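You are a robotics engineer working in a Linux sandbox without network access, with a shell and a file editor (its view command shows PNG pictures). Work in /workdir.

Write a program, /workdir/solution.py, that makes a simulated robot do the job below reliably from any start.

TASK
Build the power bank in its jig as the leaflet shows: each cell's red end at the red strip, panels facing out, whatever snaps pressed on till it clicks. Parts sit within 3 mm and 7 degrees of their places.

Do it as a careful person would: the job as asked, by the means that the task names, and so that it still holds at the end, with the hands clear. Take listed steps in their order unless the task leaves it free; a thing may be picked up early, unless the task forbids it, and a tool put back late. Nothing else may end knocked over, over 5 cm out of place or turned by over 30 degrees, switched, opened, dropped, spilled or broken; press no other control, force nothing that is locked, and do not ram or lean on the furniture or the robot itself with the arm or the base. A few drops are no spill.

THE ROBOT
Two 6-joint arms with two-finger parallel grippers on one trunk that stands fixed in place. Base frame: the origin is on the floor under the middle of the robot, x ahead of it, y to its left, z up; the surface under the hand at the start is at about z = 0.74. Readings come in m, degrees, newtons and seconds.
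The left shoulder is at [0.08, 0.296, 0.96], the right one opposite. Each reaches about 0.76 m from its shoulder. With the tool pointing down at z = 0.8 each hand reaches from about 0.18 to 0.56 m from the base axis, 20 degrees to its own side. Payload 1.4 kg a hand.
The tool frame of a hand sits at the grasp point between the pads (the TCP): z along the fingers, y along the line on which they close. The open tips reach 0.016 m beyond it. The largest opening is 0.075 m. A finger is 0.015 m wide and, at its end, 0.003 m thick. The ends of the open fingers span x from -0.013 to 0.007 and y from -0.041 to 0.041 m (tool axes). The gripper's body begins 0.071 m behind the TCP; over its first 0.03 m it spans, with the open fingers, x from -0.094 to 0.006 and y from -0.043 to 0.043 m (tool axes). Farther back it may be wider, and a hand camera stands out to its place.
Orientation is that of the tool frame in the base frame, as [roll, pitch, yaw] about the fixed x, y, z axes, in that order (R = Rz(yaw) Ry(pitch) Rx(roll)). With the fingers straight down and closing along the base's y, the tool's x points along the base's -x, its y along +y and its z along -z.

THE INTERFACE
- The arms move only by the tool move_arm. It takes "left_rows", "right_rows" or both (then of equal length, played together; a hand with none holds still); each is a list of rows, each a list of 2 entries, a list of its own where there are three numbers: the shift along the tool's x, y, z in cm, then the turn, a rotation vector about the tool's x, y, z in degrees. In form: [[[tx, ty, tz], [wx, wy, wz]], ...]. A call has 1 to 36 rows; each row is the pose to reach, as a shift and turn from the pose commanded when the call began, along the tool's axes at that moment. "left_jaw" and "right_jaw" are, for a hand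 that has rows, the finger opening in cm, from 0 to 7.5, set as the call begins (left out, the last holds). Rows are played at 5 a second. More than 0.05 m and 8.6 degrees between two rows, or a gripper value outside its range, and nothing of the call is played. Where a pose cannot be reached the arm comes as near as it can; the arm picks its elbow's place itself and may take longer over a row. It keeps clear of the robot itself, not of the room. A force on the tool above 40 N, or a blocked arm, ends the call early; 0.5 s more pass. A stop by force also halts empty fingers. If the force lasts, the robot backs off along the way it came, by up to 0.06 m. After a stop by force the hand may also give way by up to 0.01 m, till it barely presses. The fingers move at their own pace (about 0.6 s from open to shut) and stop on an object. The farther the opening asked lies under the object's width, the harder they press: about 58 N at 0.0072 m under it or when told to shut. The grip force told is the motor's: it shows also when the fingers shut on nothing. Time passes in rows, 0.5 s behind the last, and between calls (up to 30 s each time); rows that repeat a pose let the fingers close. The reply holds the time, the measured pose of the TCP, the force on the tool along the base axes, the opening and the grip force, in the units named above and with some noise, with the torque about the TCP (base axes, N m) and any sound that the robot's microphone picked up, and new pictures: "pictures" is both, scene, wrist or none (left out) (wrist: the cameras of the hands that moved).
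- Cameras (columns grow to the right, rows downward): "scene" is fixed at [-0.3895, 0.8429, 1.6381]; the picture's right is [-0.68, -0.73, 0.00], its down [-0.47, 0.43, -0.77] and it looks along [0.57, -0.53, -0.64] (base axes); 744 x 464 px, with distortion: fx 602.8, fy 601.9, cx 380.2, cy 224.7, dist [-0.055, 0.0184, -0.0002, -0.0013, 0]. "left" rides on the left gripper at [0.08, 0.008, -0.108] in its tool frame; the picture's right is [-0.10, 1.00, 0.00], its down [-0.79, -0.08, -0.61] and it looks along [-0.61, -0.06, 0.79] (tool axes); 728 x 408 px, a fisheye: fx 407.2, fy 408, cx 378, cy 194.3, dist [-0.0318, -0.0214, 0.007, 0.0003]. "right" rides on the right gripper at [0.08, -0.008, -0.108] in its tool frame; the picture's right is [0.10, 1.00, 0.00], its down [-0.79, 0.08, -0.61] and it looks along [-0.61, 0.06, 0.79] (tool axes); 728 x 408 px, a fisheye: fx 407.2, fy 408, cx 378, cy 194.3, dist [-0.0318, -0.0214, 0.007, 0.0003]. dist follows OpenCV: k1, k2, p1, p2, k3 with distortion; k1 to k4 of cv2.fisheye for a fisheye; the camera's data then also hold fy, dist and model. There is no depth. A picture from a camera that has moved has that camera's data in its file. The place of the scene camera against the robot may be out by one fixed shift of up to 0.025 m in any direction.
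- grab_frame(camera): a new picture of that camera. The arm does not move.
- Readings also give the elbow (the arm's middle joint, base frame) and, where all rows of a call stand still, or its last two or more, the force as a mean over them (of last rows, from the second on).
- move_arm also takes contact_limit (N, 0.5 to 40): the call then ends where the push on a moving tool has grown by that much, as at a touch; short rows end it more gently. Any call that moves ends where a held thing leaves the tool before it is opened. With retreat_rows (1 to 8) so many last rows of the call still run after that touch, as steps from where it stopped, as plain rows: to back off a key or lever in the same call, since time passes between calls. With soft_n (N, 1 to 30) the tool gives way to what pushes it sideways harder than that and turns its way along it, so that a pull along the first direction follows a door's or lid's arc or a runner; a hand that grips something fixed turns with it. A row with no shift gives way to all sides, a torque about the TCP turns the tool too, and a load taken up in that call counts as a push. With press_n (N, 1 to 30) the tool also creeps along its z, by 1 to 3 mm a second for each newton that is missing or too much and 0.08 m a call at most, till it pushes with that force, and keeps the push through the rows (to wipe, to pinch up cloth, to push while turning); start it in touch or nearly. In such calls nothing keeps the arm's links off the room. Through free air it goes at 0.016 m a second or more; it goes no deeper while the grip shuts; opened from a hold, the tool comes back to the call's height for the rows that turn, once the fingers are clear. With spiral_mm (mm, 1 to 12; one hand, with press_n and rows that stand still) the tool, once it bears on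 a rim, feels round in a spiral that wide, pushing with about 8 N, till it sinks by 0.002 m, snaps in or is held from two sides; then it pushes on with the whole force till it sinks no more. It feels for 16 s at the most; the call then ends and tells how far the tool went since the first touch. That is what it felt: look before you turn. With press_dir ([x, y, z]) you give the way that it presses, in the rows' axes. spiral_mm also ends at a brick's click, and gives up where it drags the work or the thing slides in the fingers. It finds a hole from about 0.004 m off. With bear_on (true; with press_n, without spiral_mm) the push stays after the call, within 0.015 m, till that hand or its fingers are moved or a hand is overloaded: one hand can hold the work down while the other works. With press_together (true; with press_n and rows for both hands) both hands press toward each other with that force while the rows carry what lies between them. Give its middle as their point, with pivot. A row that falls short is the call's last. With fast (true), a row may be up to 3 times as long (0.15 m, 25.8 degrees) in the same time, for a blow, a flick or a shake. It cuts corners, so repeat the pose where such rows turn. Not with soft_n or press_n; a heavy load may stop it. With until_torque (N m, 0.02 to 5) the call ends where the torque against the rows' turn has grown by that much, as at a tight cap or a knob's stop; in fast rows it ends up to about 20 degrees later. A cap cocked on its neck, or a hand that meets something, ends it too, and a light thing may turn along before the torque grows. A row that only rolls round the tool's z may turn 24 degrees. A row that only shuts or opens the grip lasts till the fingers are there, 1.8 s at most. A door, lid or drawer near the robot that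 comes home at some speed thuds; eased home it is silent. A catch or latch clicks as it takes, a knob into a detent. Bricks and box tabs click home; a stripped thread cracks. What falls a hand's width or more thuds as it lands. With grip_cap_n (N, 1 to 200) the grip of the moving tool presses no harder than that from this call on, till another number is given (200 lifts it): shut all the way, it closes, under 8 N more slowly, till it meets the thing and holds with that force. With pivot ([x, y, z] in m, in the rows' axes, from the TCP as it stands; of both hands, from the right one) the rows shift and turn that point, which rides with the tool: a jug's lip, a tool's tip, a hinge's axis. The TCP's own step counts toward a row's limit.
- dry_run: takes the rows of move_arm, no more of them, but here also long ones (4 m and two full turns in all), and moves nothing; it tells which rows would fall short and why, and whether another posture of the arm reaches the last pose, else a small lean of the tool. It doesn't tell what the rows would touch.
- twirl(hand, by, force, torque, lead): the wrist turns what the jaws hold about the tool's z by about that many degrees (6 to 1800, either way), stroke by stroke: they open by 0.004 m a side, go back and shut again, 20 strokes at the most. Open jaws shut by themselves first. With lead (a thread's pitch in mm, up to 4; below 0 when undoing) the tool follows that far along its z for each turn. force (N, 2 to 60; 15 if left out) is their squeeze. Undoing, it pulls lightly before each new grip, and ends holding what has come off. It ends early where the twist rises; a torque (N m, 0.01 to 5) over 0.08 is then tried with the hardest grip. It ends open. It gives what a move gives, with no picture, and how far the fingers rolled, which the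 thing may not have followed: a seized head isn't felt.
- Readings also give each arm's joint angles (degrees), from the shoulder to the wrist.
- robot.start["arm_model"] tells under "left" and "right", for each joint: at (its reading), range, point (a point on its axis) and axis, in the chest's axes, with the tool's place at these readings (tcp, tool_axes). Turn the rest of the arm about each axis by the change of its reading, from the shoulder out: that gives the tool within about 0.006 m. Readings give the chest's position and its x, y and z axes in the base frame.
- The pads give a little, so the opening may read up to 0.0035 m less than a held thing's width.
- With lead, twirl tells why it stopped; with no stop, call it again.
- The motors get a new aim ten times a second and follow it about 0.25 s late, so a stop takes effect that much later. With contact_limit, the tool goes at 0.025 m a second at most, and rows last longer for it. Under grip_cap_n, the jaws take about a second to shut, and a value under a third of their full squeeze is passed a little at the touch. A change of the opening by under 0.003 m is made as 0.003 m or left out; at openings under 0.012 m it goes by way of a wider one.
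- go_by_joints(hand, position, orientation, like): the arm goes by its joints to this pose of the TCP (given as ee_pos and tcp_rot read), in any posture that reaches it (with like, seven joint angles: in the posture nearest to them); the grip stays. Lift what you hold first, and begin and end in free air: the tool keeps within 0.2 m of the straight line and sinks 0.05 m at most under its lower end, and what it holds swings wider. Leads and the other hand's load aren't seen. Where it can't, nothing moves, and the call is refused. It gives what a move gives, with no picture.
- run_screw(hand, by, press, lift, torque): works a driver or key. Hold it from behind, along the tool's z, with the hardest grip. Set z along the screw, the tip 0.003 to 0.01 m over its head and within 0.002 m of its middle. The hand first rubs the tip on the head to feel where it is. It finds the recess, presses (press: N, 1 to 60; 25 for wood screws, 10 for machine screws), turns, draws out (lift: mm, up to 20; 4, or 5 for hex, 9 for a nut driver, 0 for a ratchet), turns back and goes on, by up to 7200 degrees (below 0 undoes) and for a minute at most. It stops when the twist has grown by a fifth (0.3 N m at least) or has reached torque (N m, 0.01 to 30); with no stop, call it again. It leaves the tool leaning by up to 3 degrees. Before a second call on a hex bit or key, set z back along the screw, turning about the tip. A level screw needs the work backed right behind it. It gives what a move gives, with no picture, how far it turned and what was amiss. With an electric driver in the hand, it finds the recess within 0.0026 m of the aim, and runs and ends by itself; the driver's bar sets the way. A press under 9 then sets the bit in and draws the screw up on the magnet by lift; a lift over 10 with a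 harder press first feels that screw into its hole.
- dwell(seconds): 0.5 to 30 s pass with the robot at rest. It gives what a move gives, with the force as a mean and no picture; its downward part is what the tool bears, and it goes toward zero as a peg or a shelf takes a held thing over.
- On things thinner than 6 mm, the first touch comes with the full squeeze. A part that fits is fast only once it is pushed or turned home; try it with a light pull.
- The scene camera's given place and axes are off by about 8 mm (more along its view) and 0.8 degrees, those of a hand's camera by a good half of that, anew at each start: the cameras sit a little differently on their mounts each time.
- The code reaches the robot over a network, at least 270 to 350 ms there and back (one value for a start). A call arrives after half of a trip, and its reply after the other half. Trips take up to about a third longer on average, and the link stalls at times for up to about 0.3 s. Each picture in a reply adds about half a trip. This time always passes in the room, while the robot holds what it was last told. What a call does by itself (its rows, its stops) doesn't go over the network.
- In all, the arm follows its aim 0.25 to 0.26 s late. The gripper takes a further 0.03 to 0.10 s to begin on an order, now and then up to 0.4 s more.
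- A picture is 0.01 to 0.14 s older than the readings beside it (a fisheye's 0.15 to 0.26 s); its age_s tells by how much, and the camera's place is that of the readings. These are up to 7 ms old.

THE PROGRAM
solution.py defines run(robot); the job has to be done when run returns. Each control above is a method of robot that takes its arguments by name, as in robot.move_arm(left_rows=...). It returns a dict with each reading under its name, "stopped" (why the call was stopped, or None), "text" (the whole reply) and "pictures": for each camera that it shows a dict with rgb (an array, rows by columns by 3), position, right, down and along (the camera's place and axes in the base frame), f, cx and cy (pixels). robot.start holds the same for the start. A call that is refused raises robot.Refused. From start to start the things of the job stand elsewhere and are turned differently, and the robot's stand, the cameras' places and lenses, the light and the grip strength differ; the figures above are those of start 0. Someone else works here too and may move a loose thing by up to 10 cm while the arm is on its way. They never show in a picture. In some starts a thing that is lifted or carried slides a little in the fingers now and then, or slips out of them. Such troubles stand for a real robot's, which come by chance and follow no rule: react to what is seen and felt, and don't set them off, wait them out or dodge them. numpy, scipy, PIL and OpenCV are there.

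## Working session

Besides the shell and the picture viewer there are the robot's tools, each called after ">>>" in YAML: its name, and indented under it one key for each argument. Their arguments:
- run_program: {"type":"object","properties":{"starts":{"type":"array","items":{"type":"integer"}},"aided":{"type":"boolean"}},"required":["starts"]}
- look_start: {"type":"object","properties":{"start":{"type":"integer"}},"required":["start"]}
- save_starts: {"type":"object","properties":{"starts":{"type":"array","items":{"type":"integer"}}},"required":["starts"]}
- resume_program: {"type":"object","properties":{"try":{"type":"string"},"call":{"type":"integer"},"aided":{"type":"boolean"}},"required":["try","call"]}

Start 0 reads:
t: 0.0
left_ee_pos: [0.3146, 0.2363, 1.0193]
left_tcp_rot: [-179.4, -0.3, -180.0]
left_contact_force: [-0.3, -0.1, 0.4]
left_ft_torque: [-0.01, 0.0, 0.02]
left_width: 0.0751
left_gripper_force: 0.0
left_joint angles: [11.7, 8.0, 0.0, 87.1, 85.1, 89.4, 11.7]
left_elbow: [0.1149, 0.288, 1.221]
right_ee_pos: [0.2696, -0.0403, 0.9607]
right_tcp_rot: [179.5, -0.1, -179.8]
right_contact_force: [0.2, -0.2, 0.3]
right_ft_torque: [-0.01, 0.02, -0.01]
right_width: 0.0751
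right_gripper_force: 0.0
right_joint angles: [45.5, 19.8, 0.0, 85.6, 74.2, 89.6, 45.3]
right_elbow: [0.137, -0.2219, 1.2081]
chest position: [-0.0001, 0.0002, 0.96]
chest axes: [[1.0, 0.0, 0.0], [0.0, 1.0, 0.0], [0.0, 0.0, 1.0]]
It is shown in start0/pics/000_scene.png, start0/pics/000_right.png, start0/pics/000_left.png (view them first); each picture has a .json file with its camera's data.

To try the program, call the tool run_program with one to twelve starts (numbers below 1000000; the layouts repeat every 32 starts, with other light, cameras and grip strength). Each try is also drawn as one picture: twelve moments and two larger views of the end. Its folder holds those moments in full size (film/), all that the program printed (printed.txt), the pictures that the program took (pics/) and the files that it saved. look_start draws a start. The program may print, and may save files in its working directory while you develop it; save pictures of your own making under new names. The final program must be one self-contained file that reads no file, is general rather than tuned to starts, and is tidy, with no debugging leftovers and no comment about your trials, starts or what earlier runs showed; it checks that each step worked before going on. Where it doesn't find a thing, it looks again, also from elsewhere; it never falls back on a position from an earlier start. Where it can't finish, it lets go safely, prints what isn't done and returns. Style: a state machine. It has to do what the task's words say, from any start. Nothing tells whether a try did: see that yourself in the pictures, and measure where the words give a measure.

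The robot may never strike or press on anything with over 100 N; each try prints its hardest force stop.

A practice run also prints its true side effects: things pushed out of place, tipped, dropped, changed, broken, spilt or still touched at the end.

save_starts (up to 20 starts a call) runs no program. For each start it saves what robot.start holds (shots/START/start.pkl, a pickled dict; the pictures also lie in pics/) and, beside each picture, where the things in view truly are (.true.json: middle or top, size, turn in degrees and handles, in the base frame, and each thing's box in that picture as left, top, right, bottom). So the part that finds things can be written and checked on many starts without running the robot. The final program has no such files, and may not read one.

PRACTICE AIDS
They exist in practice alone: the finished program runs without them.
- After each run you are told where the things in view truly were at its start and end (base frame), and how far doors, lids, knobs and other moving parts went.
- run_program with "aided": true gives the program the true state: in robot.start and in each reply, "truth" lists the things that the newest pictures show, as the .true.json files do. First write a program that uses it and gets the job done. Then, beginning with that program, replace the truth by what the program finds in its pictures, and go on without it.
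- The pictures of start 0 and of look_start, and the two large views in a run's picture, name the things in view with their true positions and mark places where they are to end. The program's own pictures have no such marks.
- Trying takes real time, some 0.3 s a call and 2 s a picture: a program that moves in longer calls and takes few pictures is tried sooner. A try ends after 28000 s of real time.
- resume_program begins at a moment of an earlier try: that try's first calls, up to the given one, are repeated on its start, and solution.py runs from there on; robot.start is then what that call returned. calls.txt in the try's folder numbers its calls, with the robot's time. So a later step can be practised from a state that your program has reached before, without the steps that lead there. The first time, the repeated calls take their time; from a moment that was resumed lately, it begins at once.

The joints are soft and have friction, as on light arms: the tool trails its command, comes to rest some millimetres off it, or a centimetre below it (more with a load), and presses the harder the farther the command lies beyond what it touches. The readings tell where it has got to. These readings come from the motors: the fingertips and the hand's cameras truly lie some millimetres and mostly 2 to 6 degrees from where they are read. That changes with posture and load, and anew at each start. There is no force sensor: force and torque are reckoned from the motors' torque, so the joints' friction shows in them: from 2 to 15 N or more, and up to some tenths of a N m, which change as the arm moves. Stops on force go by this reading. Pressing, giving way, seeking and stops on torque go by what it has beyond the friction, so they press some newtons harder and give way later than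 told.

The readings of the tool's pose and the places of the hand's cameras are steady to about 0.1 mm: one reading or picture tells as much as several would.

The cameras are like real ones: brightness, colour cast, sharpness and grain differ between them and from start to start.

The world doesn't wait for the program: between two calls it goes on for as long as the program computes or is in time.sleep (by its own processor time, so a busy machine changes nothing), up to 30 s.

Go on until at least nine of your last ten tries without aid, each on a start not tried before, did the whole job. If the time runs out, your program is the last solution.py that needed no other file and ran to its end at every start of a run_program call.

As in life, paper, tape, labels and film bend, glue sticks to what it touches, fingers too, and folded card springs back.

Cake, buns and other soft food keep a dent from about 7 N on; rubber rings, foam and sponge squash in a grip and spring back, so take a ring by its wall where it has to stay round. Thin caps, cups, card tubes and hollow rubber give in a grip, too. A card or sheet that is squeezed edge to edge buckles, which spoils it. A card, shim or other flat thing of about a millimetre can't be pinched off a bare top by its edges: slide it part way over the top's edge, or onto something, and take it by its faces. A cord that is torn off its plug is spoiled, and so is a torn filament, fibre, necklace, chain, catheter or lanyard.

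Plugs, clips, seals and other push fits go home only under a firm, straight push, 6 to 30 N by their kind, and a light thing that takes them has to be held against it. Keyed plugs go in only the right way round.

```bash
cd /workdir; ls -laR . | head -50; for f in start0/pics/*.json; do echo $f; cat $f; echo; done; nproc; free -g; python3 -V; pip list 2>/dev/null | head -80
```

```text
.:
total 16
drwxr-xr-x  4 agent agent 4096 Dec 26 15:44 .
drwxr-xr-x 22 root  root  4096 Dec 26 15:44 ..
drwxr-xr-x  2 agent agent 4096 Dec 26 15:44 pics
drwxr-xr-x  3 agent agent 4096 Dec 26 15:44 start0

./pics:
total 8
drwxr-xr-x 2 agent agent 4096 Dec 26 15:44 .
drwxr-xr-x 4 agent agent 4096 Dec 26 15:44 ..

./start0:
total 12
drwxr-xr-x 3 agent agent 4096 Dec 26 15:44 .
drwxr-xr-x 4 agent agent 4096 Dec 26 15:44 ..
drwxr-xr-x 2 agent agent 4096 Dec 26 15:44 pics

./start0/pics:
total 1276
drwxr-xr-x 2 agent agent   4096 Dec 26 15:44 .
drwxr-xr-x 3 agent agent   4096 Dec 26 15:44 ..
-rw-r--r-- 1 agent agent    275 Jan  1  1970 000_left.json
-rw-r--r-- 1 agent agent 393331 Jan  1  1970 000_left.png
-rw-r--r-- 1 agent agent    275 Jan  1  1970 000_right.json
-rw-r--r-- 1 agent agent 372000 Jan  1  1970 000_right.png
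-rw-r--r-- 1 agent agent    278 Jan  1  1970 000_scene.json
-rw-r--r-- 1 agent agent 515930 Jan  1  1970 000_scene.png
start0/pics/000_left.json
{"position": [0.2362, 0.2451, 1.1283], "right": [0.0978, 0.9951, -0.0119], "down": [0.7908, -0.0704, 0.608], "along": [0.6042, -0.0689, -0.7938], "f": 407.2, "cx": 378.0, "cy": 194.3, "fy": 408.0, "dist": [-0.0318, -0.0214, 0.007, 0.0003], "model": "fisheye", "age_s": 0.218}
start0/pics/000_right.json
{"position": [0.1908, -0.0485, 1.0693], "right": [-0.1007, 0.9949, 0.0084], "down": [0.7879, 0.0746, 0.6113], "along": [0.6075, 0.0681, -0.7914], "f": 407.2, "cx": 378.0, "cy": 194.3, "fy": 408.0, "dist": [-0.0318, -0.0214, 0.007, 0.0003], "model": "fisheye", "age_s": 0.206}
start0/pics/000_scene.json
{"position": [-0.3895, 0.8429, 1.6381], "right": [-0.6811, -0.7322, 0.0], "down": [-0.4651, 0.4327, -0.7723], "along": [0.5655, -0.526, -0.6353], "f": 602.8, "cx": 380.2, "cy": 224.7, "fy": 601.9, "dist": [-0.055, 0.0184, -0.0002, -0.0013, 0], "model": "radial", "age_s": 0.093}
2
               total        used        free      shared  buff/cache   available
Mem:               3           0           3           0           0           3
Swap:              0           0           0
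Python 3.13.15
```

View /workdir/start0/pics/000_scene.png

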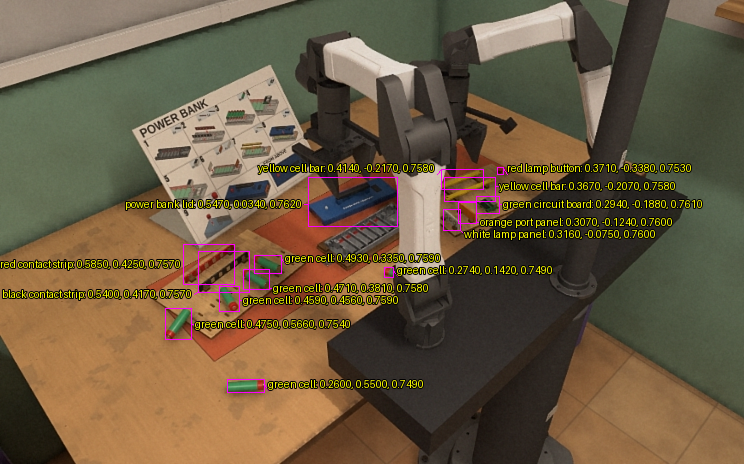

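View /workdir/start0/pics/000_right.png

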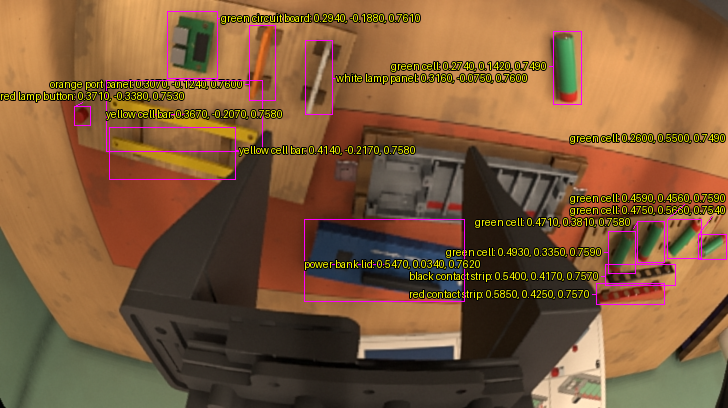

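View /workdir/start0/pics/000_left.png

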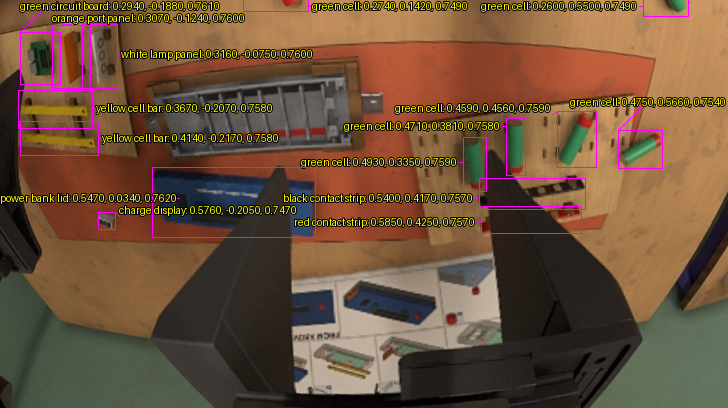

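>>> save_starts:
  starts: [0,1,2,3,4,5,6,7,8,9,10,11,12,13,14,15]

```text
shots/0: start.pkl, pics/000_scene.true.json, pics/000_right.true.json, pics/000_left.true.json
shots/1: start.pkl, pics/000_scene.true.json, pics/000_right.true.json, pics/000_left.true.json
shots/2: start.pkl, pics/000_scene.true.json, pics/000_right.true.json, pics/000_left.true.json
shots/3: start.pkl, pics/000_scene.true.json, pics/000_right.true.json, pics/000_left.true.json
shots/4: start.pkl, pics/000_scene.true.json, pics/000_right.true.json, pics/000_left.true.json
shots/5: start.pkl, pics/000_scene.true.json, pics/000_right.true.json, pics/000_left.true.json
shots/6: start.pkl, pics/000_scene.true.json, pics/000_right.true.json, pics/000_left.true.json
shots/7: start.pkl, pics/000_scene.true.json, pics/000_right.true.json, pics/000_left.true.json
shots/8: start.pkl, pics/000_scene.true.json, pics/000_right.true.json, pics/000_left.true.json
shots/9: start.pkl, pics/000_scene.true.json, pics/000_right.true.json, pics/000_left.true.json
shots/10: start.pkl, pics/000_scene.true.json, pics/000_right.true.json, pics/000_left.true.json
shots/11: start.pkl, pics/000_scene.true.json, pics/000_right.true.json, pics/000_left.true.json
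shots/12: start.pkl, pics/000_scene.true.json, pics/000_right.true.json, pics/000_left.true.json
shots/13: start.pkl, pics/000_scene.true.json, pics/000_right.true.json, pics/000_left.true.json
shots/14: start.pkl, pics/000_scene.true.json, pics/000_right.true.json, pics/000_left.true.json
shots/15: start.pkl, pics/000_scene.true.json, pics/000_right.true.json, pics/000_left.true.json
```

```bash
cd /workdir; python3 -c "
import numpy, scipy, PIL, cv2; print(numpy.__version__, scipy.__version__, PIL.__version__, cv2.__version__)
"; python3 -m pip list 2>/dev/null; ls $(python3 -c "import numpy,os;print(os.path.dirname(os.path.dirname(numpy.__file__)))"); which gcc g++ cc; ls -R shots | head -40
```

```text
2.3.5 1.16.1 12.3.0 4.12.0
OpenGL
PIL
__pycache__
absl
absl_py-2.2.2.dist-info
etils
etils-1.12.0.dist-info
fsspec
fsspec-2024.12.0.dist-info
glfw
glfw-2.10.0.dist-info
importlib_resources
importlib_resources-6.4.4.dist-info
mujoco
mujoco-3.10.0.dist-info
mujoco.libs
numpy
numpy-2.3.5.dist-info
numpy.libs
pillow-12.3.0.dist-info
pillow.libs
pyopengl-3.1.10.dist-info
scipy
scipy-1.16.1.dist-info
scipy.libs
typing_extensions-4.15.0.dist-info
typing_extensions.py
zipp
zipp-3.21.0.dist-info
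shots:
0
1
10
11
12
13
14
15
2
3
4
5
6
7
8
9

shots/0:
pics
start.pkl

shots/0/pics:
000_left.json
000_left.png
000_left.true.json
000_right.json
000_right.png
000_right.true.json
000_scene.json
000_scene.png
000_scene.true.json

shots/1:
pics
start.pkl

shots/1/pics:
000_left.json
000_left.pngwhich: no gcc in (/usr/local/sbin:/usr/local/bin:/usr/sbin:/usr/bin:/sbin:/bin)
which: no g++ in (/usr/local/sbin:/usr/local/bin:/usr/sbin:/usr/bin:/sbin:/bin)
which: no cc in (/usr/local/sbin:/usr/local/bin:/usr/sbin:/usr/bin:/sbin:/bin)
```

```bash
cd /workdir; cat shots/0/pics/000_scene.true.json; echo; echo; cat shots/0/pics/000_left.true.json; echo; python3 -c "
import pickle
d=pickle.load(open('shots/0/start.pkl','rb'))
for k,v in d.items():
    if k=='pictures':
        for c,p in v.items(): print(c,{a:(b if a!='rgb' else b.shape) for a,b in p.items()})
    else: print(repr(k),':',v)
"
```

```text
{"time_s": 0.0, "things": [{"name": "black contact strip", "centre": [0.54, 0.417, 0.757], "size": [0.14, 0.004, 0.018], "yaw": -80.0, "tilt": 0, "foot_top_z": [0.748, 0.766], "box": [198, 251, 249, 292]}, {"name": "red contact strip", "centre": [0.585, 0.425, 0.757], "size": [0.14, 0.004, 0.018], "yaw": -80.0, "tilt": 0, "foot_top_z": [0.748, 0.766], "box": [183, 244, 234, 284]}, {"name": "white lamp panel", "centre": [0.316, -0.075, 0.76], "size": [0.004, 0.06, 0.025], "yaw": -101.0, "tilt": 0, "foot_top_z": [0.748, 0.773], "box": [443, 209, 460, 230]}, {"name": "orange port panel", "centre": [0.307, -0.124, 0.76], "size": [0.004, 0.06, 0.025], "yaw": -101.0, "tilt": 0, "foot_top_z": [0.748, 0.773], "box": [458, 202, 476, 223]}, {"name": "green circuit board", "centre": [0.294, -0.188, 0.761], "size": [0.034, 0.048, 0.01], "yaw": -101.0, "tilt": 0, "foot_top_z": [0.756, 0.766],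 "box": [476, 196, 499, 213]}, {"name": "green cell", "centre": [0.26, 0.55, 0.749], "size": [0.018, 0.065, 0.018], "yaw": 141.0, "tilt": 0, "foot_top_z": [0.74, 0.758], "box": [227, 379, 264, 392]}, {"name": "green cell", "centre": [0.475, 0.566, 0.754], "size": [0.018, 0.065, 0.018], "yaw": 21.0, "tilt": 15, "foot_top_z": [0.738, 0.77], "box": [165, 308, 191, 339]}, {"name": "green cell", "centre": [0.459, 0.456, 0.759], "size": [0.018, 0.065, 0.018], "yaw": -91.0, "tilt": 108, "foot_top_z": [0.746, 0.772], "box": [219, 286, 239, 311]}, {"name": "green cell", "centre": [0.471, 0.381, 0.758], "size": [0.018, 0.065, 0.018], "yaw": -80.0, "tilt": 0, "foot_top_z": [0.749, 0.767], "box": [243, 269, 269, 289]}, {"name": "green cell", "centre": [0.493, 0.335, 0.759], "size": [0.018, 0.065, 0.018], "yaw": -76.0, "tilt": 27, "foot_top_z": [0.745, 0.772], "box": [254, 255, 281, 273]}, {"name": "green cell", "centre": [0.274, 0.142, 0.749], "size": [0.018, 0.065, 0.018], "yaw": -65.0, "tilt": 0, "foot_top_z": [0.74, 0.758], "box": [384, 267, 393, 277]}, {"name": "charge display", "centre": [0.576, -0.205, 0.747], "size": [0.014, 0.027, 0.014], "yaw": 156.0, "tilt": 0, "foot_top_z": [0.74, 0.754]}, {"name": "yellow cell bar", "centre": [0.367, -0.207, 0.758], "size": [0.16, 0.012, 0.005], "yaw": -101.0, "tilt": 0, "foot_top_z": [0.756, 0.761], "box": [444, 177, 495, 201]}, {"name": "yellow cell bar", "centre": [0.414, -0.217, 0.758], "size": [0.16, 0.012, 0.005], "yaw": -101.0, "tilt": 0, "foot_top_z": [0.756, 0.761], "box": [441, 169, 483, 189]}, {"name": "power bank lid", "centre": [0.547, 0.034, 0.762], "size": [0.216, 0.08, 0.044], "yaw": -99.0, "tilt": 0, "foot_top_z": [0.74, 0.783], "box": [308, 177, 397, 226]}, {"name": "red lamp button", "centre": [0.371, -0.338, 0.753], "size":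 [0.015, 0.015, 0.011], "yaw": 13.0, "tilt": 0, "foot_top_z": [0.748, 0.759], "box": [497, 167, 503, 174]}]}

{"time_s": 0.0, "things": [{"name": "black contact strip", "centre": [0.54, 0.417, 0.757], "size": [0.14, 0.004, 0.018], "yaw": -80.0, "tilt": 0, "foot_top_z": [0.748, 0.766], "box": [479, 178, 585, 209]}, {"name": "red contact strip", "centre": [0.585, 0.425, 0.757], "size": [0.14, 0.004, 0.018], "yaw": -80.0, "tilt": 0, "foot_top_z": [0.748, 0.766], "box": [481, 206, 581, 233]}, {"name": "white lamp panel", "centre": [0.316, -0.075, 0.76], "size": [0.004, 0.06, 0.025], "yaw": -101.0, "tilt": 0, "foot_top_z": [0.748, 0.773], "box": [82, 24, 117, 88]}, {"name": "orange port panel", "centre": [0.307, -0.124, 0.76], "size": [0.004, 0.06, 0.025], "yaw": -101.0, "tilt": 0, "foot_top_z": [0.748, 0.773], "box": [52, 25, 90, 88]}, {"name": "green circuit board", "centre": [0.294, -0.188, 0.761], "size": [0.034, 0.048, 0.01], "yaw": -101.0, "tilt": 0, "foot_top_z": [0.756, 0.766], "box": [20, 32, 60, 84]}, {"name": "green cell", "centre": [0.26, 0.55, 0.749], "size": [0.018, 0.065, 0.018], "yaw": 141.0, "tilt": 0, "foot_top_z": [0.74, 0.758], "box": [643, -44, 688, 16]}, {"name": "green cell", "centre": [0.475, 0.566, 0.754], "size": [0.018, 0.065, 0.018], "yaw": 21.0, "tilt": 15, "foot_top_z": [0.738, 0.77], "box": [618, 130, 662, 168]}, {"name": "green cell", "centre": [0.459, 0.456, 0.759], "size": [0.018, 0.065, 0.018], "yaw": -91.0, "tilt": 108, "foot_top_z": [0.746, 0.772], "box": [557, 111, 596, 167]}, {"name": "green cell", "centre": [0.471, 0.381, 0.758], "size": [0.018, 0.065, 0.018], "yaw": -80.0, "tilt": 0, "foot_top_z": [0.749, 0.767], "box": [506, 118, 525, 175]}, {"name": "green cell", "centre": [0.493, 0.335, 0.759], "size": [0.018, 0.065, 0.018], "yaw":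 -76.0, "tilt": 27, "foot_top_z": [0.745, 0.772], "box": [463, 137, 486, 191]}, {"name": "green cell", "centre": [0.274, 0.142, 0.749], "size": [0.018, 0.065, 0.018], "yaw": -65.0, "tilt": 0, "foot_top_z": [0.74, 0.758], "box": [243, -60, 308, 11]}, {"name": "charge display", "centre": [0.576, -0.205, 0.747], "size": [0.014, 0.027, 0.014], "yaw": 156.0, "tilt": 0, "foot_top_z": [0.74, 0.754], "box": [98, 212, 115, 229]}, {"name": "yellow cell bar", "centre": [0.367, -0.207, 0.758], "size": [0.16, 0.012, 0.005], "yaw": -101.0, "tilt": 0, "foot_top_z": [0.756, 0.761], "box": [18, 90, 92, 128]}, {"name": "yellow cell bar", "centre": [0.414, -0.217, 0.758], "size": [0.16, 0.012, 0.005], "yaw": -101.0, "tilt": 0, "foot_top_z": [0.756, 0.761], "box": [20, 121, 98, 155]}, {"name": "power bank lid", "centre": [0.547, 0.034, 0.762], "size": [0.216, 0.08, 0.044], "yaw": -99.0, "tilt": 0, "foot_top_z": [0.74, 0.783], "box": [152, 167, 315, 237]}, {"name": "red lamp button", "centre": [0.371, -0.338, 0.753], "size": [0.015, 0.015, 0.011], "yaw": 13.0, "tilt": 0, "foot_top_z": [0.748, 0.759]}]}
'stopped' : None
'text' : t: 0.0
left_ee_pos: [0.3146, 0.2363, 1.0193]
left_tcp_rot: [-179.4, -0.3, -180.0]
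left_contact_force: [-0.3, -0.1, 0.4]
left_ft_torque: [-0.01, 0.0, 0.02]
left_width: 0.0751
left_gripper_force: 0.0
left_joint angles: [11.7, 8.0, 0.0, 87.1, 85.1, 89.4, 11.7]
left_elbow: [0.1149, 0.288, 1.221]
right_ee_pos: [0.2696, -0.0403, 0.9607]
right_tcp_rot: [179.5, -0.1, -179.8]
right_contact_force: [0.2, -0.2, 0.3]
right_ft_torque: [-0.01, 0.02, -0.01]
right_width: 0.0751
right_gripper_force: 0.0
right_joint angles: [45.5, 19.8, 0.0, 85.6, 74.2, 89.6, 45.3]
right_elbow: [0.137, -0.2219, 1.2081]
chest position: [-0.0001, 0.0002, 0.96]
chest axes: [[1.0, 0.0, 0.0], [0.0, 1.0, 0.0], [0.0, 0.0, 1.0]]
't' : 0.0
'left_ee_pos' : [0.3146, 0.2363, 1.0193]
'left_tcp_rot' : [-179.4, -0.3, -180.0]
'left_contact_force' : [-0.3, -0.1, 0.4]
'left_ft_torque' : [-0.01, 0.0, 0.02]
'left_width' : 0.0751
'left_gripper_force' : 0.0
'left_joint angles' : [11.7, 8.0, 0.0, 87.1, 85.1, 89.4, 11.7]
'left_elbow' : [0.1149, 0.288, 1.221]
'right_ee_pos' : [0.2696, -0.0403, 0.9607]
'right_tcp_rot' : [179.5, -0.1, -179.8]
'right_contact_force' : [0.2, -0.2, 0.3]
'right_ft_torque' : [-0.01, 0.02, -0.01]
'right_width' : 0.0751
'right_gripper_force' : 0.0
'right_joint angles' : [45.5, 19.8, 0.0, 85.6, 74.2, 89.6, 45.3]
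'right_elbow' : [0.137, -0.2219, 1.2081]
'chest position' : [-0.0001, 0.0002, 0.96]
'chest axes' : [[1.0, 0.0, 0.0], [0.0, 1.0, 0.0], [0.0, 0.0, 1.0]]
scene {'position': array([-0.3895,  0.8429,  1.6381]), 'right': array([-0.6811, -0.7322,  0.    ]), 'down': array([-0.4651,  0.4327, -0.7723]), 'along': array([ 0.5655, -0.526 , -0.6353]), 'f': 602.8, 'cx': 380.2, 'cy': 224.7, 'fy': 601.9, 'dist': array([-0.055 ,  0.0184, -0.0002, -0.0013,  0.    ]), 'model': 'radial', 'age_s': 0.093, 'rgb': (464, 744, 3)}
right {'position': array([ 0.1908, -0.0485,  1.0693]), 'right': array([-0.1007,  0.9949,  0.0084]), 'down': array([0.7879, 0.0746, 0.6113]), 'along': array([ 0.6075,  0.0681, -0.7914]), 'f': 407.2, 'cx': 378.0, 'cy': 194.3, 'fy': 408.0, 'dist': array([-0.0318, -0.0214,  0.007 ,  0.0003]), 'model': 'fisheye', 'age_s': 0.206, 'rgb': (408, 728, 3)}
left {'position': array([0.2362, 0.2451, 1.1283]), 'right': array([ 0.0978,  0.9951, -0.0119]), 'down': array([ 0.7908, -0.0704,  0.608 ]), 'along': array([ 0.6042, -0.0689, -0.7938]), 'f': 407.2, 'cx': 378.0, 'cy': 194.3, 'fy': 408.0, 'dist': array([-0.0318, -0.0214,  0.007 ,  0.0003]), 'model': 'fisheye', 'age_s': 0.218, 'rgb': (408, 728, 3)}
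'arm_model' : {'left': {'at': [11.7, 7.97, 0.0, 87.1, 85.15, 89.37, 11.67], 'range': [[-148.0, 173.0], [-88.0, 118.0], [0.0, 0.0], [2.0, 175.0], [-88.0, 88.0], [2.0, 178.0], [-118.0, 118.0]], 'point': [[0.06, 0.3, -0.0409], [0.0796, 0.2959, 0.0], [0.0796, 0.2959, 0.0], [0.1154, 0.2885, 0.2614], [0.3596, 0.2379, 0.2996], [0.398, 0.23, 0.2254], [0.3591, 0.2377, 0.1903]], 'axis': [[0.0, 0.0, -1.0], [0.2027, 0.9792, 0.0], [0.0, 0.0, 0.0], [0.2027, 0.9792, 0.0], [0.2027, 0.9792, 0.0], [0.9792, -0.2027, -0.0038], [0.0059, 0.0101, 0.9999]], 'slides': [False, False, False, False, False, False, False], 'tcp': [0.3144, 0.2364, 0.0595], 'tool_axes': [[-1.0, 0.0004, 0.0059], [0.0003, 1.0, -0.0101], [-0.0059, -0.0101, -0.9999]]}, 'right': {'at': [45.5, 19.82, 0.0, 85.61, 74.24, 89.57, 45.34], 'range': [[-148.0, 173.0], [-88.0, 118.0], [0.0, 0.0], [2.0, 175.0], [-88.0, 88.0], [2.0, 178.0], [-118.0, 118.0]], 'point': [[0.06, -0.3, -0.0409], [0.074, -0.2857, 0.0], [0.074, -0.2857, 0.0], [0.1367, -0.2219, 0.2484], [0.3135, -0.0421, 0.241], [0.3415, -0.0136, 0.1673], [0.3137, -0.0414, 0.1317]], 'axis': [[0.0, 0.0, 1.0], [-0.7132, 0.7009, 0.0], [0.0, 0.0, 0.0], [-0.7132, 0.7009, 0.0], [-0.7132, 0.7009, 0.0], [-0.7009, -0.7132, -0.0057], [-0.0014, 0.0094, -1.0]], 'slides': [False, False, False, False, False, False, False], 'tcp': [0.2695, -0.0403, 0.0008], 'tool_axes': [[-1.0, -0.0029, 0.0014], [-0.0029, 1.0, 0.0094], [-0.0014, 0.0094, -1.0]]}}
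```

>>> save_starts:
  starts: [16,17,18,19,20,21,22,23,24,25,26,27,28,29,30,31]

```text
shots/16: start.pkl, pics/000_scene.true.json, pics/000_right.true.json, pics/000_left.true.json
shots/17: start.pkl, pics/000_scene.true.json, pics/000_right.true.json, pics/000_left.true.json
shots/18: start.pkl, pics/000_scene.true.json, pics/000_right.true.json, pics/000_left.true.json
shots/19: start.pkl, pics/000_scene.true.json, pics/000_right.true.json, pics/000_left.true.json
shots/20: start.pkl, pics/000_scene.true.json, pics/000_right.true.json, pics/000_left.true.json
shots/21: start.pkl, pics/000_scene.true.json, pics/000_right.true.json, pics/000_left.true.json
shots/22: start.pkl, pics/000_scene.true.json, pics/000_right.true.json, pics/000_left.true.json
shots/23: start.pkl, pics/000_scene.true.json, pics/000_right.true.json, pics/000_left.true.json
shots/24: start.pkl, pics/000_scene.true.json, pics/000_right.true.json, pics/000_left.true.json
shots/25: start.pkl, pics/000_scene.true.json, pics/000_right.true.json, pics/000_left.true.json
shots/26: start.pkl, pics/000_scene.true.json, pics/000_right.true.json, pics/000_left.true.json
shots/27: start.pkl, pics/000_scene.true.json, pics/000_right.true.json, pics/000_left.true.json
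shots/28: start.pkl, pics/000_scene.true.json, pics/000_right.true.json, pics/000_left.true.json
shots/29: start.pkl, pics/000_scene.true.json, pics/000_right.true.json, pics/000_left.true.json
shots/30: start.pkl, pics/000_scene.true.json, pics/000_right.true.json, pics/000_left.true.json
shots/31: start.pkl, pics/000_scene.true.json, pics/000_right.true.json, pics/000_left.true.json
```

```bash
cd /workdir; mkdir -p v; python3 -c "
import cv2,numpy as np
ims=[cv2.imread(f'shots/{i}/pics/000_scene.png') for i in range(32)]
print([i.shape for i in ims])
for k in range(4):
    a=[cv2.resize(ims[k*8+i],(744,464)) for i in range(8)]
    cv2.imwrite(f'v/sc{k}.png',np.vstack([np.hstack(a[j*2:j*2+2]) for j in range(4)]))
im=ims[0]
cv2.imwrite('v/leaf0.png',cv2.resize(im[55:255,120:320],None,fx=6,fy=6,interpolation=cv2.INTER_CUBIC))
"
```

```text
[(464, 744, 3), (464, 744, 3), (464, 744, 3), (464, 744, 3), (464, 744, 3), (464, 744, 3), (464, 744, 3), (464, 744, 3), (464, 744, 3), (464, 744, 3), (464, 744, 3), (464, 744, 3), (464, 744, 3), (464, 744, 3), (464, 744, 3), (464, 744, 3), (464, 744, 3), (464, 744, 3), (464, 744, 3), (464, 744, 3), (464, 744, 3), (464, 744, 3), (464, 744, 3), (464, 744, 3), (464, 744, 3), (464, 744, 3), (464, 744, 3), (464, 744, 3), (464, 744, 3), (464, 744, 3), (464, 744, 3), (464, 744, 3)]
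```

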